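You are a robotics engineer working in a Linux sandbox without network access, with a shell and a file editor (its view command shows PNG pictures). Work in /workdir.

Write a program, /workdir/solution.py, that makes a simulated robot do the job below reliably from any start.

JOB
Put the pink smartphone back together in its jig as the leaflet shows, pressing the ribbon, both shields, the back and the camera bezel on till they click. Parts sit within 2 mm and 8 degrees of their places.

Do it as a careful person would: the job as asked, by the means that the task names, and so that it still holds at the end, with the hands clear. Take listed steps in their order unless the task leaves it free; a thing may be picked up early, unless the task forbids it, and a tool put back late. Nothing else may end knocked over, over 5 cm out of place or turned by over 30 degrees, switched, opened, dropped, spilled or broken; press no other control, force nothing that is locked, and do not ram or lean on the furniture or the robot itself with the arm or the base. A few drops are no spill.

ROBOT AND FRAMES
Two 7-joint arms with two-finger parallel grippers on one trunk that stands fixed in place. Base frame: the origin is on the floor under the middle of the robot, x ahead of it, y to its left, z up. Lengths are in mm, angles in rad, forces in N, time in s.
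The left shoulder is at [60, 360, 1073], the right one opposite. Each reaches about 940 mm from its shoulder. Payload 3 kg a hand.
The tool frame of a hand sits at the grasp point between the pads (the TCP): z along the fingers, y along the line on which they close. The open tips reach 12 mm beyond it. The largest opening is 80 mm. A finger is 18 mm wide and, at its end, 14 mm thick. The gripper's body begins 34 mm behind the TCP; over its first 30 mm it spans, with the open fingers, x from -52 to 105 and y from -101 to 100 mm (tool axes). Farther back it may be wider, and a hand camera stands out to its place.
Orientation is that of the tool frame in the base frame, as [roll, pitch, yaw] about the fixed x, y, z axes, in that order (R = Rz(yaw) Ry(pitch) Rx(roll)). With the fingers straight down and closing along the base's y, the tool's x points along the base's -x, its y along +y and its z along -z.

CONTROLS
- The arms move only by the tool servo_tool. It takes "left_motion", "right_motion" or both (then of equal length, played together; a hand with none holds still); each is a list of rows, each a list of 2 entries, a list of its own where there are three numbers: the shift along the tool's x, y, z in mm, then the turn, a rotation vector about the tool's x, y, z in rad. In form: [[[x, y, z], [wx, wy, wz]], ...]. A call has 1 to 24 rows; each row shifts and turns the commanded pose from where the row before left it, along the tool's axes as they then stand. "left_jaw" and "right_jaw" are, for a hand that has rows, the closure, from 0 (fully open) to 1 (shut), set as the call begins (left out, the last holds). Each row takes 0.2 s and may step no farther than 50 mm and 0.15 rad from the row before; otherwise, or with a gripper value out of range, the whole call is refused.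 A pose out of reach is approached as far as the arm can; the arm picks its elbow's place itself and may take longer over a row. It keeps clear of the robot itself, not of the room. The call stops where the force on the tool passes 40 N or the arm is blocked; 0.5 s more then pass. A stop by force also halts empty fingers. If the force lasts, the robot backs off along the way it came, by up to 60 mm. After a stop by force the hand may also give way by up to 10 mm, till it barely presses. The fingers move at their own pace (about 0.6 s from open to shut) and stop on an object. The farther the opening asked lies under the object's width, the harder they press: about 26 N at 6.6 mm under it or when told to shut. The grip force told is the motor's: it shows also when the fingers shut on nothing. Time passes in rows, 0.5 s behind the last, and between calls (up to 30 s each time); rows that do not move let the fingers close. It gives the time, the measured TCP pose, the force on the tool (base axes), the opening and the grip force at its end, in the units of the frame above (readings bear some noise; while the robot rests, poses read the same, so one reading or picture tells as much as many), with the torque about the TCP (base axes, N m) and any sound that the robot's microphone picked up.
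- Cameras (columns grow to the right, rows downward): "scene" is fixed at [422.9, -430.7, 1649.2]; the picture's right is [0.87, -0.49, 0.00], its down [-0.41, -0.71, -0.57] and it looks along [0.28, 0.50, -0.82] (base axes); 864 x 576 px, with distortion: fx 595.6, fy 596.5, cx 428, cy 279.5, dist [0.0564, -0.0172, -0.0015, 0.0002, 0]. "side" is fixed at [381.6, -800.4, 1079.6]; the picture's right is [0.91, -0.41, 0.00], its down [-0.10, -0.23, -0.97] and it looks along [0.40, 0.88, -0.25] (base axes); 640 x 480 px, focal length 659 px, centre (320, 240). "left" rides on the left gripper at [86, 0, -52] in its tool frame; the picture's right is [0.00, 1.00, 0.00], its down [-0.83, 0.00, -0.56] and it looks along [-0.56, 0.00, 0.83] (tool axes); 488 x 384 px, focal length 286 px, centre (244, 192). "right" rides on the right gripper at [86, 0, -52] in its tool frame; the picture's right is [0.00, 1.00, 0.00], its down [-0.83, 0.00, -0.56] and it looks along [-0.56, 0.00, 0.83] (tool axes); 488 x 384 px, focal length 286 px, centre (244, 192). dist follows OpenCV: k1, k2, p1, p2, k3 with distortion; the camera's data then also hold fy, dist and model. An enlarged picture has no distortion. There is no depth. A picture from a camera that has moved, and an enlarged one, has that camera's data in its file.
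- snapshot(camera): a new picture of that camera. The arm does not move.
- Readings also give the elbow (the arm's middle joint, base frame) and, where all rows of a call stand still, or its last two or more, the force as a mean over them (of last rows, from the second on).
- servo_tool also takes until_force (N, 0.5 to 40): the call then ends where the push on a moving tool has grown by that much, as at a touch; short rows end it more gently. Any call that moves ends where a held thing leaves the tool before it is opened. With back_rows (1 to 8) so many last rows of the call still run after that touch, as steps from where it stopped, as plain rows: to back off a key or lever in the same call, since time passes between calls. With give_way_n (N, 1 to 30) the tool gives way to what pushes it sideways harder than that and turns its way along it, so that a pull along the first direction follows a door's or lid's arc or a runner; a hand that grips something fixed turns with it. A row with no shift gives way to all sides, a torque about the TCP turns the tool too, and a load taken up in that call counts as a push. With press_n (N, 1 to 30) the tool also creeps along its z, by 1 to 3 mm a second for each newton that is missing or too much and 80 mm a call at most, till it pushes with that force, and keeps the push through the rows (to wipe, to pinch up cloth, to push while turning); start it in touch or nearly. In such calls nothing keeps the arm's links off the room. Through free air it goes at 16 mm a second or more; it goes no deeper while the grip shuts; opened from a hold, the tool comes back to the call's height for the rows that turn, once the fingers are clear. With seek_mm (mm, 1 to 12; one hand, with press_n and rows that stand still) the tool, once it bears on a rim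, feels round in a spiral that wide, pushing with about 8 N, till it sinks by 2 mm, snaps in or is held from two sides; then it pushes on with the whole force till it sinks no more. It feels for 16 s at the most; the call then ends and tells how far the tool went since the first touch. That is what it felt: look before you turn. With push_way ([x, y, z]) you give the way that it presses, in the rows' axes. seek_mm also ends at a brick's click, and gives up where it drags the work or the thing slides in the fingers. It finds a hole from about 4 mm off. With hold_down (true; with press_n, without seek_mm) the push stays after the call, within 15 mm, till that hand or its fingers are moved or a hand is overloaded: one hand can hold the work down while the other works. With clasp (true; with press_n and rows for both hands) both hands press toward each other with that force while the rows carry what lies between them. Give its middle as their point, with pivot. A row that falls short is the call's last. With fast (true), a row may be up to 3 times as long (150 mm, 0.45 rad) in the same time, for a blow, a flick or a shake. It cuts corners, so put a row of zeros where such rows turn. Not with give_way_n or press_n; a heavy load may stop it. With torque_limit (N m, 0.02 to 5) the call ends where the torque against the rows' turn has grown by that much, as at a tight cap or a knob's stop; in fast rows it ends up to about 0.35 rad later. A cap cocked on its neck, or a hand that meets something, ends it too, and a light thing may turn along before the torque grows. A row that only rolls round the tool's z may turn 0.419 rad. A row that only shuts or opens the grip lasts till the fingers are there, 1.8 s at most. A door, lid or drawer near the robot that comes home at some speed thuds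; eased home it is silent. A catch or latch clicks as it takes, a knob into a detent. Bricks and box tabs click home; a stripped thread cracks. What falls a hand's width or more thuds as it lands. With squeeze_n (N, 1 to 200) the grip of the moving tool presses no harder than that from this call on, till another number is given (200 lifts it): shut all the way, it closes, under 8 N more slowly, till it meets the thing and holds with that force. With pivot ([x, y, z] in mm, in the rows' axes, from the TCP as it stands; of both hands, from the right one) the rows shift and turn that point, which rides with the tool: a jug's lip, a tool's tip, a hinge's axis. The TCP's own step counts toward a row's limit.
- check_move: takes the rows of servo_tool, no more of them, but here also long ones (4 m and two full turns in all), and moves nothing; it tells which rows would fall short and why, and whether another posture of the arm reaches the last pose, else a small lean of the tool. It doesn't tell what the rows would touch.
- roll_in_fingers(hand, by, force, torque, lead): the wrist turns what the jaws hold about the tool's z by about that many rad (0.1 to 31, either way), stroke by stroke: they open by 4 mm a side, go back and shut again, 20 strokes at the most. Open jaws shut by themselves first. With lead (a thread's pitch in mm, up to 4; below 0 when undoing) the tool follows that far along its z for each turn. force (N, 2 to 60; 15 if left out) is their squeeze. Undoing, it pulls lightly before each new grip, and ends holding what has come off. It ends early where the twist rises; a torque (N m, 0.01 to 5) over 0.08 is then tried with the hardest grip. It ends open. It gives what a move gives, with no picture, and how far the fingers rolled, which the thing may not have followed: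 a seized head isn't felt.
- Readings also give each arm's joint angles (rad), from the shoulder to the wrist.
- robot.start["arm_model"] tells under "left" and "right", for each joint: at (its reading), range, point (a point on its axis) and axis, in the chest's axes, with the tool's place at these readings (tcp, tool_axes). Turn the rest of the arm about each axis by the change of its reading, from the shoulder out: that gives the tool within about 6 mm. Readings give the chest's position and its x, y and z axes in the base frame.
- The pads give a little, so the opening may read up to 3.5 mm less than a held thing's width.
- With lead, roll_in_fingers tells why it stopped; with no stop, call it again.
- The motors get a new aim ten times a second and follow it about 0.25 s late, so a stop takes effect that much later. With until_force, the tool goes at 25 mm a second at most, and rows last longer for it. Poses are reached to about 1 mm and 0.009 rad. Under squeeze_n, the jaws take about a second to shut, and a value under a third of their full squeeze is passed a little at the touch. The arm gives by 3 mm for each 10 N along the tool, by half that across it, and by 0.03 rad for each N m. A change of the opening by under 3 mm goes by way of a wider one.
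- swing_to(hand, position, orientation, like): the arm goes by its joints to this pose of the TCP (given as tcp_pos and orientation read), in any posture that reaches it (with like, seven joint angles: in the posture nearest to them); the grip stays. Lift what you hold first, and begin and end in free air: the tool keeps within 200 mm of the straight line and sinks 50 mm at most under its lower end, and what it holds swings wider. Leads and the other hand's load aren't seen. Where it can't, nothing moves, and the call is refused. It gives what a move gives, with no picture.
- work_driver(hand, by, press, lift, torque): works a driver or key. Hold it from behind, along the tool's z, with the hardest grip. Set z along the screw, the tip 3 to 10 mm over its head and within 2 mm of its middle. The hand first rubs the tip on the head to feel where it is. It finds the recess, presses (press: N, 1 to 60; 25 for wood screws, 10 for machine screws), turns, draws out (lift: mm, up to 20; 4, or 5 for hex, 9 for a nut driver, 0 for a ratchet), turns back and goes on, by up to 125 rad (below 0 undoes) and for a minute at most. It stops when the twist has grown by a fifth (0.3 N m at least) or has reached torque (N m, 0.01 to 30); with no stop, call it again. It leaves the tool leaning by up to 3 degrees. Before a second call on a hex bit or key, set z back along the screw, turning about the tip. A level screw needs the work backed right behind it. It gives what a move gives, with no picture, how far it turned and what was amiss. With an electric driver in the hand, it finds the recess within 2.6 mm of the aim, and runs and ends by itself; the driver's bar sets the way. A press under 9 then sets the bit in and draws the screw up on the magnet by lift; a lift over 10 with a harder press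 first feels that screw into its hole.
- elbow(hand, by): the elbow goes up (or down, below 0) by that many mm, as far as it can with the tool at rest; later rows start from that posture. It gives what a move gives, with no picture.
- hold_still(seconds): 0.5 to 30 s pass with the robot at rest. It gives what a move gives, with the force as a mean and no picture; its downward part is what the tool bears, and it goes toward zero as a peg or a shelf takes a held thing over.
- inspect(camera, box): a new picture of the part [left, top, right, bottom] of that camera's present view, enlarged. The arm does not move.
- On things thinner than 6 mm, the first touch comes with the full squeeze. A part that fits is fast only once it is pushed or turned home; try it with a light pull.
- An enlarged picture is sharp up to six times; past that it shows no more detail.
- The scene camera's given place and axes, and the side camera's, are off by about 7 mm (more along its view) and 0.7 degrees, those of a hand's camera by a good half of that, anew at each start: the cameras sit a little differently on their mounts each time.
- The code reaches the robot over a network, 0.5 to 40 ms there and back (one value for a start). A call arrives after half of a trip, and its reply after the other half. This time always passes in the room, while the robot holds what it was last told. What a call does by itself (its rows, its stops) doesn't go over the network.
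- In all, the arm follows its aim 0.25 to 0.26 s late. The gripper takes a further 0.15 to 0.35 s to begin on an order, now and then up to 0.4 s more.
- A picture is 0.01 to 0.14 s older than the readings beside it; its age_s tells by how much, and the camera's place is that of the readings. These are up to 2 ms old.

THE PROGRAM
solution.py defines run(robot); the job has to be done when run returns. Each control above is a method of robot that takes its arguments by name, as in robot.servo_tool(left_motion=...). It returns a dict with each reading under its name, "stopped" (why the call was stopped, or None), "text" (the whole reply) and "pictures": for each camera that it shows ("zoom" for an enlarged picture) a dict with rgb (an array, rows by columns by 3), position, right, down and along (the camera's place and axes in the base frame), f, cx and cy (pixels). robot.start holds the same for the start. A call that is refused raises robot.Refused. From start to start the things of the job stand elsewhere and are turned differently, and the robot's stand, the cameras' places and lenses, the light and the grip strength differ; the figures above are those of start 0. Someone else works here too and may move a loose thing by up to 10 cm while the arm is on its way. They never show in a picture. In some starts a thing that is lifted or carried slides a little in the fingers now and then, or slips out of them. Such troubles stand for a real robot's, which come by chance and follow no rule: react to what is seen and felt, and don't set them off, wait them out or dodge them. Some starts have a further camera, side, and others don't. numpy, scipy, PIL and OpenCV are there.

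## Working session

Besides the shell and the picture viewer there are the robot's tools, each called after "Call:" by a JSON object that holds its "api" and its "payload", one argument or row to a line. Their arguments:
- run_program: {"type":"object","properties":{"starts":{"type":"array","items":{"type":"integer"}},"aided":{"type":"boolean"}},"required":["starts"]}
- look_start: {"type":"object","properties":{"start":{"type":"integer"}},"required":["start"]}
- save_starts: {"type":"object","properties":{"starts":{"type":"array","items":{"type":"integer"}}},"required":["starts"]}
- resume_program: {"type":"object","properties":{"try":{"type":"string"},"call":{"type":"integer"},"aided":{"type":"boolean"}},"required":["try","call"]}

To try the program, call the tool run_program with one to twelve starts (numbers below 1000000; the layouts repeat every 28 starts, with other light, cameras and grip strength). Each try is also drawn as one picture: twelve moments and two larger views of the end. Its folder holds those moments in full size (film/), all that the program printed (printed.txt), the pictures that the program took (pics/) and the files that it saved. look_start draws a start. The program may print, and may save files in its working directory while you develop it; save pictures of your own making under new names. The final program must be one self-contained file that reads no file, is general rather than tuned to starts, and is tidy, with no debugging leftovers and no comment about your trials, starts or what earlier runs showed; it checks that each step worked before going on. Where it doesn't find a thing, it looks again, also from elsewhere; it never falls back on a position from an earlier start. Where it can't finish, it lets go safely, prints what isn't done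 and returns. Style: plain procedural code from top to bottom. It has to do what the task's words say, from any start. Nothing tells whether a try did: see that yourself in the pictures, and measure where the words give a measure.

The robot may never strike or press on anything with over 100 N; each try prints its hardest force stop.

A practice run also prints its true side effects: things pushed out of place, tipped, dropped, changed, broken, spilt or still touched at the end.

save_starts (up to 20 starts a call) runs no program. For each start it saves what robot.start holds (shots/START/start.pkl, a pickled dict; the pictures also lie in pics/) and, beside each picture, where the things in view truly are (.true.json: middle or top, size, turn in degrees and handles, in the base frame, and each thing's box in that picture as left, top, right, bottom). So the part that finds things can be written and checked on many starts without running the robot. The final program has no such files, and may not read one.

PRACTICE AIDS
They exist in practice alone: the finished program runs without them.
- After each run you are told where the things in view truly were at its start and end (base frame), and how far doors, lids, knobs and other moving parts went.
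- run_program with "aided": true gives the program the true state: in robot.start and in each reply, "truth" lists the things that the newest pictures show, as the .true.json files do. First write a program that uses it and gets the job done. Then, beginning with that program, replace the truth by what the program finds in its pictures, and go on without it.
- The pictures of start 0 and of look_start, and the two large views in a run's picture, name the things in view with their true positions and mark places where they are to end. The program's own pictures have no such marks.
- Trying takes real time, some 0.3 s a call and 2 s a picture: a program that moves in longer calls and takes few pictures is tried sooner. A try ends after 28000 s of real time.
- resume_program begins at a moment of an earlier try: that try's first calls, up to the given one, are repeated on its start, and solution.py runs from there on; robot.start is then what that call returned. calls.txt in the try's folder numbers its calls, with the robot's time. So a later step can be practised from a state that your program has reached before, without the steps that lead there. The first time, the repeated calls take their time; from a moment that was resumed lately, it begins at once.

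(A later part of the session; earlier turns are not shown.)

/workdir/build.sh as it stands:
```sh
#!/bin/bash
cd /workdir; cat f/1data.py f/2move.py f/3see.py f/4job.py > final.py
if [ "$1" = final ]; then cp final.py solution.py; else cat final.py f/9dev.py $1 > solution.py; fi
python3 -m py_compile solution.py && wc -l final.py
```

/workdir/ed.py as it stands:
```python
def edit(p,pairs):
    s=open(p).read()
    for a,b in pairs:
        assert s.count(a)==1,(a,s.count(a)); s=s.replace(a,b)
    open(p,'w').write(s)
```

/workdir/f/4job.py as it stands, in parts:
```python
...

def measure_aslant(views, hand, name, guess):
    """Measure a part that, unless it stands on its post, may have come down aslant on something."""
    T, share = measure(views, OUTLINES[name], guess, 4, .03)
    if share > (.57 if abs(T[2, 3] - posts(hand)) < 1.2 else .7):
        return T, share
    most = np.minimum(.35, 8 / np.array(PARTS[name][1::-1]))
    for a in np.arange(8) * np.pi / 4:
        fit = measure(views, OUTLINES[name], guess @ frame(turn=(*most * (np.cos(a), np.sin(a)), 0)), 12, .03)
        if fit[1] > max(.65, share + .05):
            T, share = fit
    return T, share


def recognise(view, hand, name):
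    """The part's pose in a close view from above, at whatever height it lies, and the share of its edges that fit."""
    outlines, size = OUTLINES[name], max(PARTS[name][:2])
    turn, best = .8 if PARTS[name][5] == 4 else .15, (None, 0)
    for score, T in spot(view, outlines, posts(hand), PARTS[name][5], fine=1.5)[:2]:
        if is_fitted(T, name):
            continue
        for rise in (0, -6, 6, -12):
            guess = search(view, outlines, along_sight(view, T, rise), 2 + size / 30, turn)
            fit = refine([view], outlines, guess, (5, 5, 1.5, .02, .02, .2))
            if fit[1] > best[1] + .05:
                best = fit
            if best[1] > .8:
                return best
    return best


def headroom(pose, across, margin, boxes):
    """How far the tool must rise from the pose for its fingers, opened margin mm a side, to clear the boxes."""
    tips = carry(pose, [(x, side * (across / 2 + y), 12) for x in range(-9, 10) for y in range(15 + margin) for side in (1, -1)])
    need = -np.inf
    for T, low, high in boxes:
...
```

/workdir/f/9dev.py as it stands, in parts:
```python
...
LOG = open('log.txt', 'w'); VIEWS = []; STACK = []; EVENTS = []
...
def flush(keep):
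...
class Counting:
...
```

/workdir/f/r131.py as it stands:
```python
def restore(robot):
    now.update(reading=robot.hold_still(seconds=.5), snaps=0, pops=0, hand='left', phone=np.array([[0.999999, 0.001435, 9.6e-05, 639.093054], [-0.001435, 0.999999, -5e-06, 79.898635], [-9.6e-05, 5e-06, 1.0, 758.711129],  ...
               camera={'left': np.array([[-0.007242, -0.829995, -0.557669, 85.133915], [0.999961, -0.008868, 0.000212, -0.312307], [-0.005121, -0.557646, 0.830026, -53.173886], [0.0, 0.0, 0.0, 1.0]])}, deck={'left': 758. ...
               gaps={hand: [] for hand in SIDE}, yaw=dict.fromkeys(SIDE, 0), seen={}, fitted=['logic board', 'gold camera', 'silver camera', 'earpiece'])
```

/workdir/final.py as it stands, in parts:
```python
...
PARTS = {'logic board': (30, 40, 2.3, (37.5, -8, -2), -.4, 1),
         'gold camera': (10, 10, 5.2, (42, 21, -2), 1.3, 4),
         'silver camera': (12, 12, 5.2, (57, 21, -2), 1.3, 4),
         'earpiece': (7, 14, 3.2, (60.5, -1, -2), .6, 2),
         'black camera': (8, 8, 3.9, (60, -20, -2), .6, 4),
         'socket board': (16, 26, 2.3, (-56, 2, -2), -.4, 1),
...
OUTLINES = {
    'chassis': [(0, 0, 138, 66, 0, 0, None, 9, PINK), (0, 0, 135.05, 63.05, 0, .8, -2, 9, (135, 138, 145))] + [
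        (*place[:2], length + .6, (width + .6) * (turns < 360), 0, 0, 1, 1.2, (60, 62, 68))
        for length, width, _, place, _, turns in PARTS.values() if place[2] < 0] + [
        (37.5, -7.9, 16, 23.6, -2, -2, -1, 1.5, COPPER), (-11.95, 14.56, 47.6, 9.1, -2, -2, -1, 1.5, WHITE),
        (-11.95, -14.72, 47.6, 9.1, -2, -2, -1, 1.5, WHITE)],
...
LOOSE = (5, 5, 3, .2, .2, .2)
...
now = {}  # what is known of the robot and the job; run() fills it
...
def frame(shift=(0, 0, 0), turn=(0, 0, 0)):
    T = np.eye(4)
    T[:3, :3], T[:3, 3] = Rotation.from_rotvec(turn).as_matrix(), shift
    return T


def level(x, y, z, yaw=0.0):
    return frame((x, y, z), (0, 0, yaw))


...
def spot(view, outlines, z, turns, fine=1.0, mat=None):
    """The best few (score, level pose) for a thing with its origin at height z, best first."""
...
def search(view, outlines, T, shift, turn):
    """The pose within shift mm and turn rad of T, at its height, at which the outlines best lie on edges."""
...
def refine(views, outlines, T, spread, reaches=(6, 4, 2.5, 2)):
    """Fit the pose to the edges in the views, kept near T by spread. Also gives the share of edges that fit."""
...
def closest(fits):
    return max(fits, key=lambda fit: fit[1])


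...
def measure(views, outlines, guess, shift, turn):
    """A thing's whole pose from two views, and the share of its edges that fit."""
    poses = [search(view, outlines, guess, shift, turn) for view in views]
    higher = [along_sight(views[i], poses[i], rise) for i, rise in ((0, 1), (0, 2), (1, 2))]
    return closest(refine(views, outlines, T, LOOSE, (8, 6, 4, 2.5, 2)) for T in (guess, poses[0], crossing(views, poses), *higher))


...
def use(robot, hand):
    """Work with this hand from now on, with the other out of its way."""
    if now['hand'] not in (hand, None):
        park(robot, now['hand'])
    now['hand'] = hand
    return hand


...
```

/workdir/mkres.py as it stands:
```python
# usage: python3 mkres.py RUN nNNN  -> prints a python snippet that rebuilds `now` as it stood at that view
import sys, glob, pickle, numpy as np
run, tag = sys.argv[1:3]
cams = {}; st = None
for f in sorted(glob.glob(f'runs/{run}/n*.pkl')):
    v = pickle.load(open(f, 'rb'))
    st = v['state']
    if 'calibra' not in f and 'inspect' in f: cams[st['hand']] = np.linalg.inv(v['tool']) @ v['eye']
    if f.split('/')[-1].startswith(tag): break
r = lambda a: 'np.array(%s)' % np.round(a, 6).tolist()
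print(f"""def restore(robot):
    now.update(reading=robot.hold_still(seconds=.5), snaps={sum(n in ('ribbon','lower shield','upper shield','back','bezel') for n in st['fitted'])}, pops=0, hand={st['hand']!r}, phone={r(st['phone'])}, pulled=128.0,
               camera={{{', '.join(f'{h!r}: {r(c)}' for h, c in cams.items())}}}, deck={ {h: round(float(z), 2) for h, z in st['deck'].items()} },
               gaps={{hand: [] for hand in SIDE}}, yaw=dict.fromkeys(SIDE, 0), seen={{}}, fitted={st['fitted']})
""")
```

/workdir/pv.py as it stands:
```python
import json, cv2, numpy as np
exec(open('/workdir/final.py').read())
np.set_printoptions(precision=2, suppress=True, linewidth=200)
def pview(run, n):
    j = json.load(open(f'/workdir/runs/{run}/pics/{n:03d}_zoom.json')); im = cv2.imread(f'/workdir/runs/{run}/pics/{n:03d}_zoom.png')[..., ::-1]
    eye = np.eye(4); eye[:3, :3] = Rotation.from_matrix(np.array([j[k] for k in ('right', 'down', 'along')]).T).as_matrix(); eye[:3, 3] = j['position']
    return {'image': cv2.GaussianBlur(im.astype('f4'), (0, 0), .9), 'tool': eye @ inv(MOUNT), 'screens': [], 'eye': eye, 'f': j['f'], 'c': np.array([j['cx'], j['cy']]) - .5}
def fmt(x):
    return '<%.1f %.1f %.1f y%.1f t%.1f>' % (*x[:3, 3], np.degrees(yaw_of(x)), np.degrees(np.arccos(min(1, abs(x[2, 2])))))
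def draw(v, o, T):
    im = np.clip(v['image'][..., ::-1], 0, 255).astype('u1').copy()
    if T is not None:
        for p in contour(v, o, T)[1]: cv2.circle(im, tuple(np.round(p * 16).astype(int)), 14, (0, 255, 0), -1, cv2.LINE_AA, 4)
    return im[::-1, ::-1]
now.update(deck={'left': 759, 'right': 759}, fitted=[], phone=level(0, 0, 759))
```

View /workdir/v/a.png

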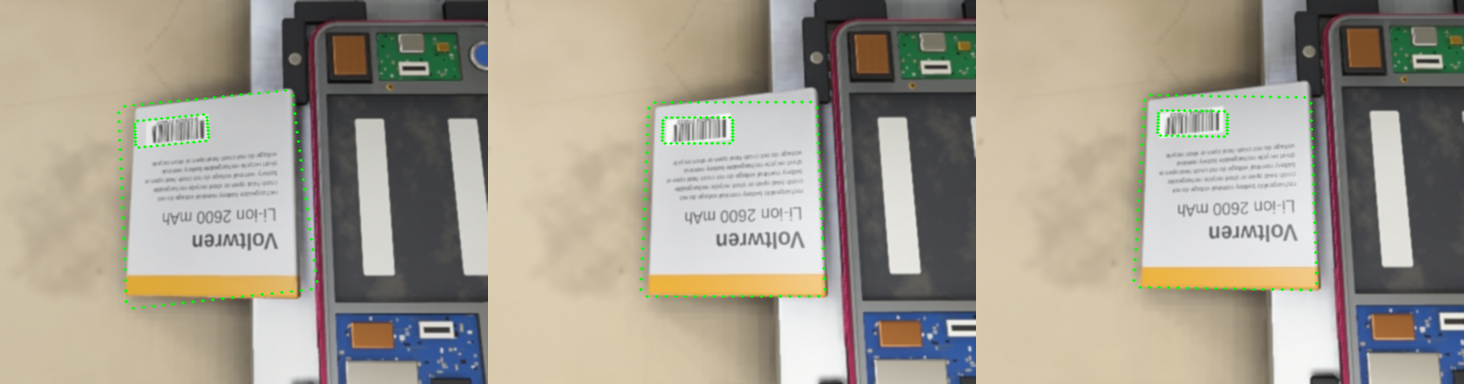

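```bash
cd /workdir && cat > t40.py <<'E'
exec(open('/workdir/pv.py').read())
import time, glob, re, pickle
def load(f):
    v = pickle.load(open(f, 'rb')); v['image'] = cv2.imdecode(v['image'], 1)[..., ::-1].astype('f4').copy(); return v
def tilted(T, name, rise):
    most = np.minimum(.35, rise / np.array(PARTS[name][1::-1]))
    return [T @ frame(turn=(*most * (np.cos(a), np.sin(a)), 0)) for a in np.arange(8) * np.pi / 4]
if __name__ == '__main__':
  for n in (346,353,375):
    v=pview('086_start161',n); name='battery'; o=OUTLINES[name]
    sc,T=spot(v,o,753,1,fine=1.5)[0]
    for rise in (8,12,16):
        t=time.time()
        fits=[refine([v],o,search(v,o,g,2+62/30,.05),LOOSE,(8,6,4,2.5,2)) for g in tilted(T,name,rise)]
        print(n,rise,' '.join('%.2f'%f[1] for f in fits),fmt(closest(fits)[0]),'%.1fs'%(time.time()-t))
E
python3 t40.py
python3 - <<'E'
import glob,re
for f in sorted(glob.glob('/workdir/runs/0[4-8]*/log.txt')):
    part=None
    for l in open(f):
        m=re.search(r'== (.*)',l)
        if m: part=m.group(1)
        m=re.search(r'recognise (n\d+) \((<.*>|None) ([\d.]+)\)',l)
        if m and .35<float(m.group(3))<.72: print(f.split('/')[3],part,m.group(1),m.group(2),m.group(3))
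E
```

```text
346 8 0.95 0.95 0.95 0.66 0.69 0.95 0.95 0.95 <624.9 -31.0 757.0 y0.3 t20.4> 1.1s
346 12 0.95 0.95 0.95 0.63 0.63 0.71 0.95 0.95 <624.9 -31.0 757.0 y0.3 t20.4> 1.1s
346 16 0.95 0.95 0.96 0.57 0.53 0.50 0.54 0.60 <624.9 -31.0 757.0 y0.3 t20.4> 1.5s
353 8 0.95 0.95 0.61 0.51 0.51 0.53 0.95 0.95 <624.8 -30.9 757.1 y0.3 t20.5> 1.1s
353 12 0.95 0.95 0.95 0.50 0.51 0.52 0.95 0.95 <624.8 -30.9 757.1 y0.3 t20.5> 1.1s
353 16 0.95 0.95 0.56 0.50 0.50 0.52 0.46 0.63 <624.8 -30.9 757.1 y0.3 t20.5> 1.1s
375 8 0.98 0.98 0.72 0.66 0.51 0.55 0.98 0.98 <624.8 -31.0 757.1 y0.3 t20.5> 1.0s
375 12 0.98 0.98 0.98 0.49 0.48 0.53 0.99 0.98 <624.8 -31.0 757.2 y0.3 t20.5> 1.0s
375 16 0.98 0.98 0.98 0.49 0.48 0.53 0.57 0.65 <624.8 -31.0 757.2 y0.3 t20.6> 1.0s
044_start10 silver camera n036 <773.4 257.8 741.0 y89.1> 0.44
044_start13 upper shield n123 <686.0 -83.5 752.1 y-11.2 t0.6> 0.70
044_start15 gold camera n031 <785.1 224.2 752.5 y78.8> 0.40
044_start17 silver camera n038 <726.4 212.6 746.9 y58.9> 0.43
044_start19 silver camera n035 <734.7 295.1 752.7 y92.4> 0.38
044_start2 silver camera n037 <714.3 292.9 752.3 y72.0> 0.39
044_start21 silver camera n038 <713.2 218.5 739.7 y41.6> 0.44
044_start23 silver camera n037 <709.1 284.5 739.5 y67.2> 0.63
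044_start3 silver camera n037 <744.6 207.9 739.9 y68.0> 0.57
044_start4 silver camera n038 <733.2 329.0 758.6 y86.9> 0.44
046_start11 silver camera n035 <786.9 301.3 758.6 y25.9> 0.43
046_start11 lower shield n120 <718.1 -359.6 739.8 y90.9> 0.41
046_start17 silver camera n037 <725.7 212.8 753.1 y64.0> 0.37
046_start24 silver camera n043 <735.9 234.9 754.5 y98.7> 0.36
046_start35 silver camera n035 <727.8 353.8 747.1 y-15.3> 0.42
046_start37 black camera n055 <698.0 58.8 753.8 y-12.2> 0.63
046_start40 black camera n056 <711.3 66.2 758.8 y89.3> 0.38
046_start40 black camera n069 <698.6 59.3 752.6 y0.0> 0.70
046_start40 black camera n072 <715.9 66.4 758.7 y30.2> 0.36
046_start40 black camera n085 <698.9 59.6 753.4 y-0.1> 0.70
046_start46 lower shield n103 <860.9 -385.3 752.9 y-57.9> 0.39
046_start48 silver camera n035 <772.7 363.2 740.3 y62.4> 0.41
046_start50 silver camera n037 <723.0 273.2 739.0 y91.1> 0.57
046_start53 silver camera n035 <773.0 234.8 739.9 y84.1> 0.41
048_start24 silver camera n040 <735.6 235.3 752.8 y84.0> 0.38
048_start37 back n135 <703.1 -124.2 744.0 y13.0 t0.9> 0.71
048_start40 black camera n052 <699.9 60.7 753.6 y8.5> 0.57
048_start58 silver camera n037 <714.9 292.8 753.0 y2.7> 0.40
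048_start59 gold camera n027 <745.9 208.7 753.5 y74.9> 0.49
048_start59 silver camera n037 <744.6 208.2 740.3 y-22.2> 0.58
048_start60 silver camera n035 <730.7 328.4 739.5 y24.7> 0.43
048_start61 silver camera n035 <713.5 309.2 758.5 y89.9> 0.47
048_start61 loudspeaker n075 <663.9 307.7 740.9 y-1.0> 0.41
048_start61 coin motor n104 <716.2 52.8 741.2 y0.0> 0.40
048_start61 coin motor n105 <714.1 52.6 746.8 y8.6> 0.38
048_start61 coin motor n107 <715.3 72.1 753.2 y-8.6> 0.44
048_start61 coin motor n120 <717.0 52.7 747.4 y-0.0> 0.40
048_start64 silver camera n037 <795.9 182.4 746.7 y93.5> 0.48
048_start66 silver camera n037 <776.0 257.8 740.8 y92.1> 0.48
048_start69 silver camera n036 <724.2 158.0 752.8 y112.5> 0.45
049_start62 silver camera n035 <788.4 127.3 739.4 y51.0> 0.51
049_start62 battery n091 <802.6 -232.4 758.2 y-0.7 t1.2> 0.66
049_start63 silver camera n036 <728.2 354.1 752.6 y-16.9> 0.41
049_start70 gold camera n029 <822.1 461.9 753.3 y0.9> 0.49
049_start71 gold camera n028 <785.2 224.4 740.3 y77.8> 0.58
049_start71 silver camera n037 <786.0 224.6 752.8 y69.6> 0.39
049_start71 coin motor n097 <670.1 -47.7 746.9 y-8.6> 0.39
049_start71 coin motor n112 <687.7 -274.6 740.8 y-0.0> 0.38
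049_start71 coin motor n115 <670.1 -47.5 746.5 y0.0> 0.39
049_start71 coin motor n122 <670.0 -47.5 746.7 y-8.6> 0.36
049_start71 coin motor n123 <670.7 -47.3 746.8 y0.0> 0.43
049_start72 silver camera n035 <739.5 211.2 752.3 y89.8> 0.48
049_start73 silver camera n035 <725.4 213.1 741.1 y91.8> 0.45
049_start75 silver camera n036 <734.8 295.1 752.8 y95.8> 0.43
049_start77 gold camera n029 <736.0 332.2 758.6 y79.6> 0.55
049_start77 gold camera n030 <712.8 218.4 740.3 y75.3> 0.58
049_start77 gold camera n031 <669.7 285.3 746.2 y41.3> 0.50
049_start77 silver camera n044 <714.0 218.2 747.2 y42.6> 0.46
049_start83 silver camera n039 <763.3 328.9 758.7 y35.0> 0.51
054_start71 gold camera n029 <784.4 223.7 740.5 y77.9> 0.56
054_start71 gold camera n030 <741.7 291.6 753.0 y1.0> 0.42
054_start71 silver camera n040 <785.7 224.4 752.6 y-10.7> 0.42
054_start87 silver camera n035 <745.9 209.0 740.3 y66.7> 0.51
054_start87 silver camera n036 <723.1 284.2 760.3 y67.3> 0.63
054_start88 silver camera n035 <732.6 329.4 752.7 y97.9> 0.43
054_start89 black camera n056 <750.5 62.1 753.2 y-11.2> 0.60
054_start90 silver camera n036 <788.3 127.5 739.6 y65.1> 0.50
054_start90 black camera n062 <747.6 -39.9 746.9 y-0.0> 0.70
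054_start90 black camera n068 <748.9 -39.9 747.1 y0.3> 0.67
054_start92 gold camera n028 <768.9 294.0 758.8 y14.3> 0.50
054_start92 gold camera n029 <794.9 180.3 753.2 y14.4> 0.51
054_start92 silver camera n038 <794.9 180.6 747.0 y57.9> 0.41
054_start92 coin motor n086 <724.5 228.7 753.1 y4.3> 0.40
054_start92 coin motor n091 <722.5 228.6 752.9 y-8.6> 0.46
054_start92 coin motor n096 <721.9 228.4 747.3 y4.3> 0.44
054_start92 coin motor n103 <722.6 228.3 753.0 y4.3> 0.36
054_start92 coin motor n113 <667.1 -46.7 741.8 y-0.0> 0.49
054_start92 coin motor n114 <665.8 -11.5 753.6 y-8.6> 0.36
054_start94 silver camera n038 <776.8 256.9 758.5 y87.6> 0.41
054_start96 black camera n053 <697.0 60.6 753.9 y9.0> 0.67
054_start96 battery n104 <789.6 -76.5 747.5 y-8.4> 0.69
054_start97 silver camera n037 <726.4 158.2 760.1 y66.5> 0.48
054_start97 battery n099 <757.1 -107.5 747.4 y-11.3 t0.6> 0.67
066_start100 silver camera n035 <736.9 210.5 739.4 y90.0> 0.47
066_start101 silver camera n037 <727.2 212.7 753.2 y52.1> 0.40
066_start102 earpiece n084 <745.2 -19.7 740.6 y-0.3> 0.61
066_start102 earpiece n093 <716.3 -38.6 747.8 y0.2> 0.59
066_start102 earpiece n094 <714.6 -36.0 747.4 y0.4> 0.50
066_start102 earpiece n095 <743.5 -20.1 741.4 y-0.2> 0.67
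066_start102 earpiece n109 <751.8 -20.7 753.5 y0.4> 0.70
066_start102 earpiece n118 <744.9 -19.3 741.0 y-1.7> 0.48
066_start102 earpiece n123 <749.1 -21.2 759.1 y0.0> 0.59
066_start102 earpiece n124 <717.2 -36.9 752.8 y0.8> 0.54
066_start102 earpiece n135 <751.3 -21.7 759.8 y-0.4> 0.67
066_start103 silver camera n035 <734.8 294.8 752.6 y98.7> 0.47
066_start103 socket board n137 <582.8 81.9 755.2 y-0.2> 0.63
066_start103 socket board n143 <582.8 81.9 755.3 y-0.2> 0.63
066_start103 socket board n145 <582.7 81.7 755.3 y-0.1> 0.65
066_start103 socket board n149 <582.3 82.3 754.0 y-0.3> 0.54
066_start103 socket board n158 <583.0 81.9 755.4 y-0.2> 0.64
066_start104 silver camera n036 <774.4 363.1 752.9 y43.1> 0.41
066_start104 socket board n142 <586.0 131.8 754.9 y0.1> 0.43
066_start104 socket board n147 <586.2 131.9 761.4 y-0.2> 0.49
066_start104 socket board n148 <585.9 131.6 755.0 y0.4> 0.53
066_start104 socket board n160 <585.9 131.8 755.6 y0.1> 0.46
066_start104 socket board n161 <585.8 131.6 755.1 y0.2> 0.54
066_start104 socket board n166 <585.9 132.0 755.0 y0.1> 0.44
066_start104 socket board n167 <587.0 132.0 760.9 y1.1> 0.54
066_start104 socket board n174 <585.5 131.9 755.1 y-3.0> 0.44
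066_start104 socket board n176 <586.1 131.7 755.4 y0.2> 0.58
066_start105 silver camera n035 <715.3 218.8 747.2 y55.8> 0.48
066_start105 ribbon n111 <732.8 -275.1 752.2 y6.6> 0.44
066_start105 ribbon n113 <576.6 -205.8 752.9 y94.8> 0.54
066_start105 ribbon n116 <732.8 -274.8 752.0 y6.5> 0.39
066_start105 ribbon n117 <734.0 -272.8 752.6 y9.6> 0.44
066_start105 ribbon n119 <734.0 -272.8 752.6 y9.6> 0.40
066_start105 ribbon n121 <732.6 -275.0 752.4 y6.6> 0.40
066_start105 ribbon n123 <656.1 30.4 746.0 y89.7> 0.51
066_start105 ribbon n128 <657.5 36.7 752.7 y89.2> 0.53
066_start105 ribbon n132 <733.6 -277.5 758.5 y6.5> 0.40
066_start105 ribbon n134 <656.2 30.0 745.9 y89.7> 0.50
066_start106 silver camera n036 <689.8 307.5 740.7 y27.9> 0.56
066_start107 silver camera n045 <750.8 393.3 752.7 y72.0> 0.71
066_start108 silver camera n038 <735.1 235.2 753.2 y96.6> 0.39
066_start108 socket board n150 <584.5 -18.2 755.1 y-0.1> 0.50
066_start108 socket board n155 <585.0 -18.0 761.4 y0.0> 0.55
066_start108 socket board n157 <584.9 -17.6 761.4 y-0.1> 0.55
066_start108 socket board n172 <585.0 -18.0 761.4 y0.0> 0.55
066_start108 socket board n181 <584.9 -18.1 761.2 y-0.0> 0.55
066_start108 socket board n182 <584.9 -17.8 761.4 y-0.0> 0.53
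066_start109 socket board n139 <633.9 -17.8 755.5 y-0.0> 0.59
066_start109 socket board n144 <633.7 -17.7 755.3 y-0.1> 0.54
066_start109 socket board n145 <634.2 -17.3 761.4 y-0.0> 0.58
066_start109 socket board n160 <633.8 -17.8 755.2 y-0.0> 0.56
066_start109 socket board n169 <633.9 -17.7 755.3 y0.0> 0.59
066_start109 socket board n170 <634.0 -17.7 755.3 y0.1> 0.56
066_start90 silver camera n042 <788.4 127.7 739.4 y45.1> 0.48
066_start90 socket board n146 <633.1 -20.2 761.2 y-0.2> 0.56
066_start90 socket board n151 <633.1 -20.2 761.1 y-0.1> 0.55
066_start90 socket board n152 <632.9 -19.8 761.2 y-0.2> 0.52
066_start90 socket board n155 <655.3 -218.4 752.6 y-89.9> 0.37
066_start90 socket board n168 <633.0 -20.2 761.0 y-0.2> 0.55
066_start90 socket board n169 <633.1 -20.0 761.0 y-0.2> 0.55
066_start90 socket board n177 <633.0 -20.1 761.1 y-0.2> 0.54
066_start90 socket board n178 <633.0 -19.9 761.0 y-0.1> 0.54
066_start92 gold camera n030 <767.8 294.0 753.5 y14.6> 0.44
066_start92 gold camera n031 <794.9 180.2 752.8 y14.3> 0.47
066_start92 silver camera n040 <794.9 180.5 747.1 y63.1> 0.41
067_start111 silver camera n037 <760.9 327.4 753.1 y42.7> 0.50
067_start112 silver camera n041 <722.5 288.7 759.3 y67.5> 0.47
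067_start114 silver camera n039 <712.8 294.3 740.9 y46.7> 0.44
067_start115 silver camera n038 <746.9 208.7 752.3 y-8.6> 0.47
067_start116 silver camera n040 <733.2 329.6 746.8 y91.2> 0.39
068_start111 silver camera n039 <763.3 328.9 759.0 y124.7> 0.52
068_start115 silver camera n040 <746.5 208.7 752.7 y97.7> 0.40
069_start105 silver camera n036 <715.4 219.0 747.2 y49.0> 0.39
069_start118 silver camera n037 <788.3 128.0 739.8 y46.7> 0.42
069_start119 silver camera n035 <727.7 354.1 747.0 y74.6> 0.45
069_start120 silver camera n035 <795.4 181.3 752.5 y71.1> 0.41
069_start121 black camera n055 <699.6 61.3 758.8 y-0.1> 0.44
069_start122 silver camera n035 <776.0 257.0 753.2 y83.6> 0.41
069_start123 silver camera n036 <783.9 299.5 739.5 y79.3> 0.42
070_start125 silver camera n037 <724.0 158.3 752.7 y95.8> 0.48
070_start126 black camera n053 <701.8 110.6 758.9 y-0.7> 0.50
070_start127 gold camera n027 <785.0 224.4 740.7 y77.7> 0.56
070_start127 silver camera n036 <785.8 224.7 753.2 y70.1> 0.39
070_start127 silver camera n037 <743.2 291.8 760.3 y-23.1> 0.60
070_start128 silver camera n039 <740.8 210.1 758.3 y0.1> 0.49
070_start129 silver camera n037 <725.8 212.5 752.7 y49.8> 0.36
070_start131 silver camera n037 <732.9 295.3 740.6 y84.0> 0.42
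070_start131 silver camera n038 <780.8 400.4 752.7 y-21.1> 0.69
070_start131 black camera n080 <699.3 60.6 758.7 y-1.4> 0.51
070_start131 black camera n083 <698.6 59.6 758.6 y0.3> 0.44
070_start131 black camera n088 <738.6 296.0 752.8 y-19.1> 0.40
070_start131 black camera n089 <698.9 60.3 758.5 y0.8> 0.49
070_start131 black camera n091 <698.3 59.3 758.6 y-0.3> 0.44
070_start131 black camera n097 <698.3 60.3 753.4 y0.5> 0.43
070_start132 silver camera n036 <774.5 363.3 753.0 y71.2> 0.38
070_start133 silver camera n035 <714.0 218.2 747.0 y114.8> 0.47
070_start133 lower shield n118 <713.8 -340.7 758.9 y94.4> 0.38
070_start133 lower shield n120 <660.3 -222.1 752.9 y-1.6> 0.39
070_start133 lower shield n121 <705.8 -408.6 745.7 y94.0> 0.43
070_start133 lower shield n124 <715.4 -408.2 741.1 y94.2> 0.41
070_start133 lower shield n125 <608.0 -283.6 747.6 y4.3> 0.46
070_start134 silver camera n038 <722.8 273.4 739.5 y91.6> 0.44
074_start105 silver camera n039 <714.8 219.0 752.8 y90.7> 0.40
074_start105 ribbon n116 <696.0 -336.4 752.8 y4.1> 0.37
074_start105 ribbon n118 <578.1 -209.0 759.1 y93.5> 0.58
074_start105 ribbon n121 <770.5 -365.8 741.2 y93.8> 0.43
074_start105 ribbon n124 <768.6 -362.0 753.6 y93.7> 0.37
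074_start105 ribbon n126 <769.4 -361.9 752.0 y94.0> 0.37
074_start105 ribbon n128 <656.4 29.5 746.3 y89.5> 0.51
074_start105 ribbon n131 <732.0 -281.9 746.9 y2.9> 0.39
074_start105 ribbon n133 <656.4 29.6 746.1 y89.6> 0.51
074_start105 ribbon n137 <769.5 -361.5 752.3 y94.0> 0.38
074_start105 ribbon n138 <656.4 29.4 746.4 y89.7> 0.51
074_start131 silver camera n041 <735.2 294.7 752.6 y33.8> 0.39
077_start136 silver camera n036 <735.4 234.8 752.8 y91.3> 0.37
077_start137 silver camera n036 <774.4 234.9 752.8 y78.0> 0.45
077_start139 silver camera n035 <761.1 327.4 753.3 y122.3> 0.51
077_start140 silver camera n035 <720.2 288.8 752.4 y31.6> 0.41
077_start142 silver camera n035 <714.7 293.4 752.7 y80.6> 0.37
077_start143 gold camera n027 <745.5 208.1 753.7 y81.1> 0.43
077_start143 silver camera n036 <746.1 208.5 753.0 y99.7> 0.40
077_start143 silver camera n037 <722.8 284.4 759.9 y66.9> 0.61
077_start143 ribbon n112 <752.0 -345.3 740.4 y161.3> 0.63
077_start143 ribbon n114 <784.5 -397.0 741.2 y70.7> 0.43
077_start143 ribbon n116 <784.8 -397.2 741.1 y70.8> 0.44
077_start143 ribbon n117 <780.8 -395.1 741.3 y70.7> 0.43
077_start143 ribbon n118 <745.0 -343.2 740.5 y160.9> 0.59
077_start143 ribbon n119 <651.1 -189.7 752.8 y71.0> 0.55
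077_start143 ribbon n121 <784.6 -389.3 758.0 y70.7 t0.5> 0.41
077_start143 ribbon n122 <781.1 -395.3 741.1 y70.6> 0.40
077_start143 ribbon n123 <742.0 -342.0 740.4 y161.0> 0.62
077_start143 ribbon n125 <651.9 -187.8 752.8 y70.9> 0.58
077_start143 ribbon n127 <707.1 -333.6 753.0 y160.9> 0.38
077_start143 ribbon n128 <780.8 -395.0 741.4 y70.7> 0.42
077_start143 ribbon n129 <656.2 29.0 746.3 y89.7> 0.50
077_start143 ribbon n132 <726.7 -340.3 752.9 y160.9> 0.41
077_start143 ribbon n133 <781.7 -394.1 746.3 y70.8> 0.40
077_start143 ribbon n134 <742.4 -342.2 740.4 y161.0> 0.62
077_start143 ribbon n136 <650.3 -187.0 747.0 y71.0> 0.67
077_start143 ribbon n140 <784.2 -396.8 741.3 y70.6> 0.44
077_start143 ribbon n141 <749.2 -344.6 740.4 y161.0> 0.63
077_start143 ribbon n143 <746.4 -343.5 740.5 y160.9> 0.59
077_start143 ribbon n144 <657.4 35.4 753.5 y89.5> 0.52
077_start144 silver camera n035 <734.2 329.1 752.9 y-42.5> 0.38
077_start146 silver camera n038 <788.2 127.6 739.6 y62.9> 0.50
077_start147 silver camera n035 <727.4 353.9 747.1 y74.6> 0.50
085_start136 silver camera n037 <735.5 234.8 753.0 y86.3> 0.43
085_start141 gold camera n028 <693.6 231.1 752.3 y2.2> 0.70
085_start141 gold camera n030 <692.9 288.9 753.2 y-2.5> 0.50
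085_start141 gold camera n031 <692.5 173.8 746.5 y-0.6> 0.49
085_start141 silver camera n045 <694.5 174.0 752.7 y52.7> 0.39
085_start143 gold camera n027 <745.4 208.3 752.7 y61.0> 0.49
085_start143 silver camera n037 <746.2 208.5 752.4 y99.7> 0.38
085_start143 silver camera n038 <722.5 284.6 758.9 y67.8> 0.60
085_start143 ribbon n107 <659.2 33.3 747.2 y90.4> 0.66
085_start150 gold camera n029 <786.4 373.1 758.1 y85.5> 0.49
085_start150 gold camera n030 <775.0 256.7 752.6 y85.2> 0.47
085_start150 silver camera n040 <775.9 257.2 753.1 y-2.4> 0.47
085_start151 silver camera n036 <785.2 300.1 752.7 y70.4> 0.36
085_start152 gold camera n037 <728.3 245.6 745.4 y16.1> 0.70
085_start153 silver camera n036 <724.1 158.2 752.7 y109.1> 0.39
085_start154 black camera n059 <699.4 109.1 759.5 y0.4> 0.50
085_start154 battery n101 <679.3 40.6 747.9 y5.6 t0.7> 0.65
085_start155 gold camera n027 <785.0 224.7 753.0 y78.8> 0.51
085_start155 silver camera n037 <785.6 225.0 753.1 y-10.5> 0.37
085_start156 silver camera n037 <739.7 208.9 752.5 y89.9> 0.45
```

```bash
cd /workdir && python3 - <<'E'
from ed import edit
edit('f/4job.py',[
('''def measure_aslant(views, hand, name, guess):
''','''def aslant(name, T):
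    """Eight ways in which a part near T may have come down with an edge on something."""
    most = np.minimum(.35, 8 / np.array(PARTS[name][1::-1]))
    return [T @ frame(turn=(*most * (np.cos(a), np.sin(a)), 0)) for a in np.arange(8) * np.pi / 4]


def measure_aslant(views, hand, name, guess):
'''),
('''    most = np.minimum(.35, 8 / np.array(PARTS[name][1::-1]))
    for a in np.arange(8) * np.pi / 4:
        fit = measure(views, OUTLINES[name], guess @ frame(turn=(*most * (np.cos(a), np.sin(a)), 0)), 12, .03)
''','''    for tilted in aslant(name, guess):
        fit = measure(views, OUTLINES[name], tilted, 12, .03)
'''),
('''            if best[1] > .8:
                return best
    return best
''','''            if best[1] > .8:
                return best
        # A large part that lies aslant is too foreshortened to fit a level outline.
        for guess in aslant(name, T) if size > 25 and score > .5 else ():
            fit = refine([view], outlines, search(view, outlines, guess, 2 + size / 30, turn), LOOSE, (8, 6, 4, 2.5, 2))
            if fit[1] > .8:
                return fit
    return best
''')])
E
./build.sh; cat > t41.py <<'E'
exec(open('/workdir/t40.py').read().split("if __name__")[0])
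names={n.replace(' ','')[:6]:n for n in PARTS}
for f in sorted(glob.glob('/workdir/runs/0[4-8]*/log.txt')):
    part=None
    for l in open(f):
        m=re.search(r'== (.*)',l)
        if m: part=m.group(1)
        m=re.search(r'recognise (n\d+) \((<.*>|None) ([\d.]+)\)',l)
        if m and part and float(m.group(3))<.8 and max(PARTS[part][:2])>25 and '/066_' not in f:
            g=glob.glob(f[:-7]+m.group(1)+'*.pkl')
            if not g: continue
            v=load(g[0]); now.update(v['state']); t=time.time()
            T,s=recognise(v,now['hand'],part)
            if abs(s-float(m.group(3)))>.06 or s>.6: print(f.split('/')[3],part,m.group(1),m.group(2),m.group(3),'->',T is not None and fmt(T),'%.2f %.1fs'%(s,time.time()-t),flush=True)
E
timeout 500 python3 t41.py; cat f/xj_body.py f/xl_body.py f/xd_body.py; cat mkk.sh
```

```text
1093 final.py
044_start13 upper shield n123 <686.0 -83.5 752.1 y-11.2 t0.6> 0.70 -> <686.2 -82.4 751.5 y-11.8 t15.4> 1.00 1.5s
044_start17 upper shield n134 <733.0 21.9 763.0 y-0.9 t1.6> 0.79 -> <732.8 21.8 763.2 y-1.1 t9.1> 1.00 2.5s
044_start17 upper shield n144 <733.3 22.8 762.7 y-1.2 t1.5> 0.74 -> <733.1 22.8 763.2 y-1.5 t9.2> 1.00 3.2s
044_start17 upper shield n164 <734.6 23.0 763.4 y-0.8 t1.8> 0.78 -> <734.5 23.0 763.2 y-0.6 t9.5> 1.00 2.2s
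044_start17 upper shield n174 <734.3 25.1 763.7 y-2.4 t1.8> 0.78 -> <734.3 25.1 763.7 y-2.4 t1.8> 0.78 4.2s
044_start17 upper shield n184 <734.5 24.4 763.3 y-1.9 t1.5> 0.75 -> <734.5 24.4 763.3 y-1.9 t1.5> 0.76 4.4s
046_start11 lower shield n107 None 0 -> <747.1 -291.7 753.0 y-90.4 t0.1> 0.24 2.9s
046_start11 lower shield n111 <647.2 -313.5 758.7 y-1.2> 0.26 -> <619.1 -238.4 753.6 y0.9 t0.6> 0.40 2.5s
046_start11 lower shield n112 None 0 -> <559.9 59.0 753.1 y1.0 t0.2> 0.44 2.6s
046_start11 lower shield n116 <645.0 -313.2 752.8 y-1.5> 0.18 -> <619.0 -238.4 753.6 y1.0 t0.6> 0.41 2.1s
046_start34 lower shield n107 None 0 -> <812.1 -389.4 752.9 y-94.9 t0.1> 0.26 1.4s
046_start46 lower shield n103 <860.9 -385.3 752.9 y-57.9> 0.39 -> <883.7 -280.5 752.9 y29.8 t0.0> 0.49 3.5s
046_start53 lower shield n106 None 0 -> <787.0 -361.3 752.9 y112.6 t0.0> 0.24 2.3s
048_start37 back n132 <704.1 -125.9 749.5 y9.3> 0.75 -> <704.4 -125.9 747.9 y9.1 t12.4> 0.99 1.9s
048_start37 back n135 <703.1 -124.2 744.0 y13.0 t0.9> 0.71 -> <702.8 -124.2 747.9 y12.5 t12.7> 0.99 1.4s
048_start40 bezel n130 <774.0 308.1 752.7 y36.7> 0.78 -> <773.5 308.6 753.2 y36.9 t15.9> 0.81 1.0s
049_start62 battery n091 <802.6 -232.4 758.2 y-0.7 t1.2> 0.66 -> <802.7 -233.8 753.0 y-1.3 t14.2> 1.00 1.2s
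054_start86 bezel n129 <668.5 324.4 752.4 y145.0> 0.74 -> <668.5 324.4 752.4 y145.0 t0.1> 0.74 1.6s
054_start87 battery n110 <728.8 -126.6 749.1 y-11.7 t0.6> 0.78 -> <727.9 -127.7 743.1 y-11.6 t8.3> 0.99 2.2s
054_start96 battery n104 <789.6 -76.5 747.5 y-8.4> 0.69 -> <789.4 -76.6 746.3 y-6.1 t13.2> 1.00 1.3s
054_start97 battery n099 <757.1 -107.5 747.4 y-11.3 t0.6> 0.67 -> <756.9 -107.5 746.0 y-8.9 t13.4> 1.00 1.7s
077_start136 ribbon n154 <631.1 -18.4 754.1 y-0.1> 0.79 -> <631.1 -18.4 754.9 y-0.2 t3.8> 0.83 0.7s
077_start136 ribbon n167 <629.3 -19.1 752.9 y0.2> 0.78 -> <630.3 -19.1 751.3 y0.1 t8.4> 0.83 1.2s
077_start136 ribbon n187 <630.4 -19.1 754.0 y-0.1> 0.77 -> <629.4 -19.1 754.2 y-0.3 t4.9> 0.81 2.1s
077_start136 ribbon n216 <628.0 -19.0 761.2 y-0.4> 0.79 -> <631.4 -19.0 750.8 y0.1 t14.7> 0.81 1.2s
077_start143 ribbon n112 <752.0 -345.3 740.4 y161.3> 0.63 -> <752.0 -345.3 740.5 y161.3 t0.2> 0.61 1.5s
077_start143 ribbon n123 <742.0 -342.0 740.4 y161.0> 0.62 -> <741.7 -341.8 740.4 y161.0 t0.3> 0.60 1.5s
077_start143 ribbon n134 <742.4 -342.2 740.4 y161.0> 0.62 -> <742.5 -342.2 740.4 y161.0 t0.2> 0.60 1.4s
077_start143 ribbon n136 <650.3 -187.0 747.0 y71.0> 0.67 -> <652.6 -192.7 758.8 y72.0 t0.0> 0.55 1.1s
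077_start143 ribbon n141 <749.2 -344.6 740.4 y161.0> 0.63 -> <749.6 -342.6 746.3 y161.0 t0.4> 0.62 1.1s
077_start143 ribbon n143 <746.4 -343.5 740.5 y160.9> 0.59 -> <746.4 -343.5 740.5 y160.9 t0.1> 0.60 1.0s
085_start143 ribbon n107 <659.2 33.3 747.2 y90.4> 0.66 -> <659.2 33.3 747.2 y90.5 t0.1> 0.66 1.6s
085_start154 battery n099 <679.6 40.6 748.4 y5.2> 0.75 -> <679.5 39.7 744.3 y5.7 t11.3> 1.00 2.1s
085_start154 battery n101 <679.3 40.6 747.9 y5.6 t0.7> 0.65 -> <679.4 39.8 744.5 y5.6 t10.7> 1.00 1.4s
def run(robot):
    restore(robot); PART[0] = 'ribbon'; hand = 'right'; name = 'ribbon'; rd = lambda k: now['reading'][hand + '_' + k]
    grip = frame((-2.5, 0, -1)) @ fingertips(.25)
    P = tool(hand); T = level(732.5, -278.6, 752.5, np.radians(4.2)); ims = []
    def snap(tag):
        global T0
        v = _shoot(robot, hand, T[:3, 3], 40); im = np.clip(v['image'][::-1, ::-1, ::-1], 0, 255).astype('u1').copy()
        cv2.putText(im, tag, (5, 20), 0, .6, (0, 255, 255), 2); ims.append(cv2.resize(im, (366, 288)))
        v = _shoot(robot, hand, T[:3, 3], 100)
        F, share = _refine([v], OUTLINES[name], search(v, OUTLINES[name], T, 4, .03), (1, 3, .5, .3, .01, .1), (8, 6, 4, 2.5, 2))
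        print(tag, 'w', rd('grip_width'), 'F', rd('wrist_force'), 'tool', fmt(apart(P, tool(hand))), 'rib', fmt(apart(T, F)), '%.2f' % share)
    snap('start')
    play(robot, hand, [STILL] * 3, opening=15, squeeze_n=200); snap('15')
    for k in range(1, 11):
        move(robot, hand, P @ frame((0, -1 - .35 * k, 0)), step=.2); snap('y%.2f' % (-1 - .35 * k))
    cv2.imwrite('ab.png', np.vstack([np.hstack(ims[i:i + 4]) for i in (0, 4, 8)]))
def run(robot):
    restore(robot); hand = 'left'; rd = lambda k: now['reading'][hand + '_' + k]
    T = level(734.7, 293.9, 752.7, np.radians(-22.4)); at = 0; out = []
    for k in range(N):
        P = T @ frame((-2.5, 0, DEPTH(k))) @ fingertips(.25); goal = (-1) ** k * .2
        for j in range(12):
            e = apart(P, tool(hand))
            if abs(e[1] - goal) < .3 and abs(e[2]) < .35 and abs(e[0]) < 1: break
            pose = tool(hand) @ frame(-(e[:3] - (0, goal, 0)) * .7)
            move(robot, hand, *[raised(pose, 1.5)] * (j % 2), pose, step=2)
        e = apart(P, tool(hand)); z = (inv(T) @ tool(hand) @ inv(fingertips(.25)))[2, 3]
        st = play(robot, hand, [STILL] * 9, opening=4.5, squeeze_n=6)
        ok = 6 < rd('grip_width') < 8.3 and 'limit' not in (st or '')
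        out.append('%.1f:%d%s' % (z, rd('grasp_force'), '!' * bool(st) if ok else ' LOST w%.1f y%.1f %s' % (rd('grip_width'), e[1] - at, st))); at = e[1]
        if not ok: break
        play(robot, hand, [STILL] * 4, opening=22)
    print(len(out), ' '.join(out))
def run(robot):
    restore(robot); h = 'left'; name = 'coin motor'; rng = np.random.default_rng(SEED)
    gf = lambda: '%.1f/%.0f' % (now['reading'][h + '_grip_width'], now['reading'][h + '_grasp_force'])
    T0 = level(727.7, 223.3, 753.2, np.radians(14.3)); T = T0; res = {c: [] for c in CONFIGS}
    for k in range(CYCLES):
        c = CONFIGS[k % len(CONFIGS)]; XS, DEPTH, LEAN = c
        grip = frame((XS, 0, DEPTH)) @ fingertips(LEAN)
        move(robot, h, raised(T @ grip, 22), opening=24, step=8)
        v = _shoot(robot, h, T[:3, 3], 32)
        T, share = _refine([v], OUTLINES[name], search(v, OUTLINES[name], T, 3, 0), LYING); T = level(*T[:3, 3], yaw_of(T0))
        if share < .6: print('GONE%.2f' % share, k); break
        pose = T @ frame((rng.uniform(-.4, .4), rng.uniform(-.4, .4), rng.uniform(-.3, .3))) @ grip
        move(robot, h, raised(pose, 2), step=5); move(robot, h, pose, step=2); move(robot, h, pose, step=2)
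        e = apart(T, tool(h) @ inv(grip))
        play(robot, h, [STILL] * 9, opening=6.5, squeeze_n=6); s = gf()
        held = inv(tool(h)) @ T; held[1, 3] = 0
        r = lift(robot, h, 22); P = tool(h)
        s += '>' + gf()
        if r or not holds(h, 10): res[c].append('LOST %s %s %s' % (s, fmt(e[:3].tolist()), (r or '')[:17])); continue
        v = _shoot(robot, h, (tool(h) @ held)[:3, 3], 25)
        H, share = _refine([v], OUTLINES[name], v['tool'] @ held, (1, .3, 1, .1, .2, .003), (10, 6, 4, 2.5, 2))
        d = apart(v['tool'] @ held, H)
        res[c].append('%s:%.0f,%.0f' % (s.split('/')[-1], *np.degrees(d[3:5])))
        goal = T0 @ inv(held)
        move(robot, h, raised(goal, 3), step=6); move(robot, h, raised(goal, .6), step=1.5)
        play(robot, h, [STILL] * 4, opening=14); T = T0
    for c in res: print(c, len(res[c]), *res[c])
#!/bin/bash
cd /workdir; (cat f/r105.py f/xk_body.py; echo "SEED=1; DEPTH=-1; LEAN=.25; N=60; OPEN=24; CLOSE=staged; OFF=lambda k: .9"; echo "$1") > f/xk.py; ./build.sh f/xk.py
```

```bash
cd /workdir && python3 - <<'E'
from ed import edit
edit('f/4job.py',[('''            if fit[1] > .8:
                return fit
''','''            if fit[1] > max(.8, best[1] + .1):
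                return fit
''')])
E
for r in 085_start154 085_start141 085_start150; do echo; grep -A14 "== battery" runs/$r/log.txt | cut -c1-210; done; cat f/r105.py | cut -c1-200
```

```text
 599 c443  == battery
 610 c445 ... recognise n096 (<744.8 -8.4 752.6 y9.5> 1.00) None
 612 c448 ... measure n097 (<744.8 -8.3 753.4 y9.4 t0.5> 0.91)
 612 c448 .. examine (<744.2 -8.3 752.5 y9.5> 56 1.00)
 616 c451 .. settle 2 [0.27 -0.52 0.07 | -0.1 0.2 -0.1] 
 622 c454 . grasp [-0.56 0.10 -0.14 | 0.0 0.4 -0.0] w 55.50 9.00 0.98
 623 c455 ... !  stopped in row 6 (right hand): the held thing left the tool; the commanded pose is now the <667.4 49.7 798.0 y3.1 t14.9> w 52.70 F (-1.20 2.20 0.30) 
 623 c455 .. travel stopped in row 6 (right hand): the held thing left the tool; the commanded pose is now the measured one <631.3 75.6 796.2 y0.4 t14.7> <667.4 49.7 798.0 y3.1 t14.9> (0.39 0.87 0.24 1.57 -0.58
 623 c455 . deliver False
 627 c458 ... recognise n099 (<679.6 40.6 748.4 y5.2> 0.75) None
 630 c461 ... measure n100 (<679.4 39.8 744.9 y5.6 t10.5> 0.98)
 630 c461 .. examine (<679.4 39.8 744.9 y5.6 t10.5> 56 0.98)
 632 c462 .. !  stopped in row 6 (right hand): the force on the tool changed by as much as was asked; the  <684.2 42.3 773.6 y7.1 t16.4> w 64.00 F (0.60 0.40 -0.20) 
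 633 c463 . grasp False w 64.00 0.10 0.98
 635 c465 ... recognise n101 (<679.3 40.6 747.9 y5.6 t0.7> 0.65) None

 469 c341  == battery
 479 c343 ... recognise n100 (<810.7 -158.2 752.6 y-1.1> 1.00) None
 481 c346 ... measure n101 (<810.6 -158.2 753.3 y-1.1> 1.00)
 481 c346 .. examine (<810.1 -158.2 752.7 y-1.2> 56 1.00)
 485 c348 .. settle 1 [-0.04 -0.11 0.29 | 0.2 -0.1 0.2] 
 490 c351 . grasp [0.11 -0.27 0.39 | -0.0 0.3 0.0] w 55.40 8.30 0.96
 492 c353 .. sight_phone n103 [0.01 0.52 -0.07 | -0.0 -0.0 0.3] 0.90
 495 c355 .. sight_held n104  at [0.62 -2.24 5.81 | -0.1 -0.4 0.1] 0.97
 495 c355 .. sight_phone n104 [0.06 -0.26 -0.01 | 0.0 -0.0 -0.0] 1.00
 499 c359 .. settle 4 [-0.26 -0.07 0.00 | -0.0 0.0 0.1] 
 499 c360 .. sight_held n105  at [-0.19 -0.10 3.42 | -0.0 0.1 0.1] 0.97
 499 c360 .. sight_phone n105 [0.00 0.45 0.04 | 0.0 -0.0 -0.0] 1.00
 508 c368 .. settle 8 [0.23 0.17 -0.04 | -0.0 0.0 0.2] 
 508 c369 .. sight_held n106  at [0.14 0.18 3.36 | -0.0 0.1 0.2] 0.91
 508 c369 .. sight_phone n106 [-0.50 -0.46 -0.01 | -0.0 0.0 0.0] 0.87

 545 c413  == battery
 554 c415 ... recognise n097 (<765.7 -251.3 752.8 y1.7> 0.94) None
 557 c418 ... measure n098 (<765.6 -251.3 752.9 y1.8> 0.97)
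 557 c418 .. examine (<765.1 -251.3 752.2 y1.7> 56 1.00)
 561 c421 .. settle 2 [0.15 0.19 -0.18 | -0.2 0.2 -0.1] 
 566 c424 . grasp [-0.42 0.10 -0.05 | 0.0 0.6 -0.0] w 55.30 9.20 0.96
 568 c426 .. sight_phone n100 [-0.04 0.61 -0.48 | 0.0 -0.0 0.2] 0.85
 571 c428 .. sight_held n101  at [2.19 1.15 6.76 | 0.0 0.1 -0.4] 0.96
 571 c428 .. sight_phone n101 [0.17 -0.24 0.00 | -0.0 -0.0 0.0] 0.83
 573 c430 .. settle 2 [0.06 0.12 0.24 | -0.0 0.1 0.1] 
 573 c431 .. sight_held n102  at [0.05 0.06 3.24 | 0.0 0.1 0.1] 0.98
 573 c431 .. sight_phone n102 [-0.03 -0.11 -0.01 | 0.0 0.0 0.0] 0.99
 576 c433 .. !  stopped in row 3 (right hand): the held thing left the tool; the commanded pose is now the <635.0 -20.2 778.9 y0.2 t15.0> w 58.70 F (-0.40 0.90 0.00) 
 576 c433 . deliver True
 578 c435 ... sight_phone n103 [-0.17 -0.01 0.03 | -0.0 0.0 0.0] 0.88
def restore(robot):
    now.update(reading=robot.hold_still(seconds=.5), snaps=0, pops=0, hand='right', phone=np.array([[0.999976, 0.006891, 8.2e-05, 640.371199], [-0.006891, 0.999976, 1.6e-05, 30.513487], [-8.2e-05, -1.
               camera={'left': np.array([[0.000394, -0.826994, -0.562156, 83.478083], [0.999988, -0.002381, 0.004205, 1.311375], [-0.004816, -0.562151, 0.826983, -51.175548], [0.0, 0.0, 0.0, 1.0]]), '
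               gaps={hand: [] for hand in SIDE}, yaw=dict.fromkeys(SIDE, 0), seen={}, fitted=['logic board', 'gold camera', 'silver camera', 'earpiece', 'black camera', 'socket board', 'loudspeaker', 
```

```bash
cd /workdir && sed -n 440,447p runs/085_start154/calls.txt | tr '\n' ';'; python3 mkres.py 085_start154 n095 > f/r154.py; cut -c1-150 f/r154.py; cat > f/xm_body.py <<'E'
def run(robot):
    robot = Counting(robot); restore(robot); hand = use(robot, 'right'); name = 'battery'
    PARTS[name] = (*PARTS[name][:4], DEPTH, 1)
    try:
        fit(robot, hand, name, [level(744.8, -8.4, 752.6, .16)])
    except Exception: traceback.print_exc(file=LOG); print(traceback.format_exc()[-300:])
    flush(0); print(EVENTS)
E
(cat f/r154.py f/xm_body.py; echo "DEPTH=.6") > f/xm.py; ./build.sh f/xm.py
```

```text
440 593.9 s servo_tool;441 595.8 s swing_to;442 599.1 s servo_tool;443 599.1 s inspect;444 609.8 s servo_tool;445 609.8 s inspect;446 610.5 s check_move;447 612.2 s servo_tool;def restore(robot):
    now.update(reading=robot.hold_still(seconds=.5), snaps=0, pops=0, hand='right', phone=np.array([[0.999972, -0.007474, 0.000205, 639.14007], [0.007
               camera={'left': np.array([[0.003157, -0.826296, -0.563172, 86.108927], [0.999995, 0.002495, 0.001944, 2.975826], [-0.000201, -0.563175,
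               gaps={hand: [] for hand in SIDE}, yaw=dict.fromkeys(SIDE, 0), seen={}, fitted=['logic board', 'gold camera', 'silver camera', 'earpiece

1093 final.py
```

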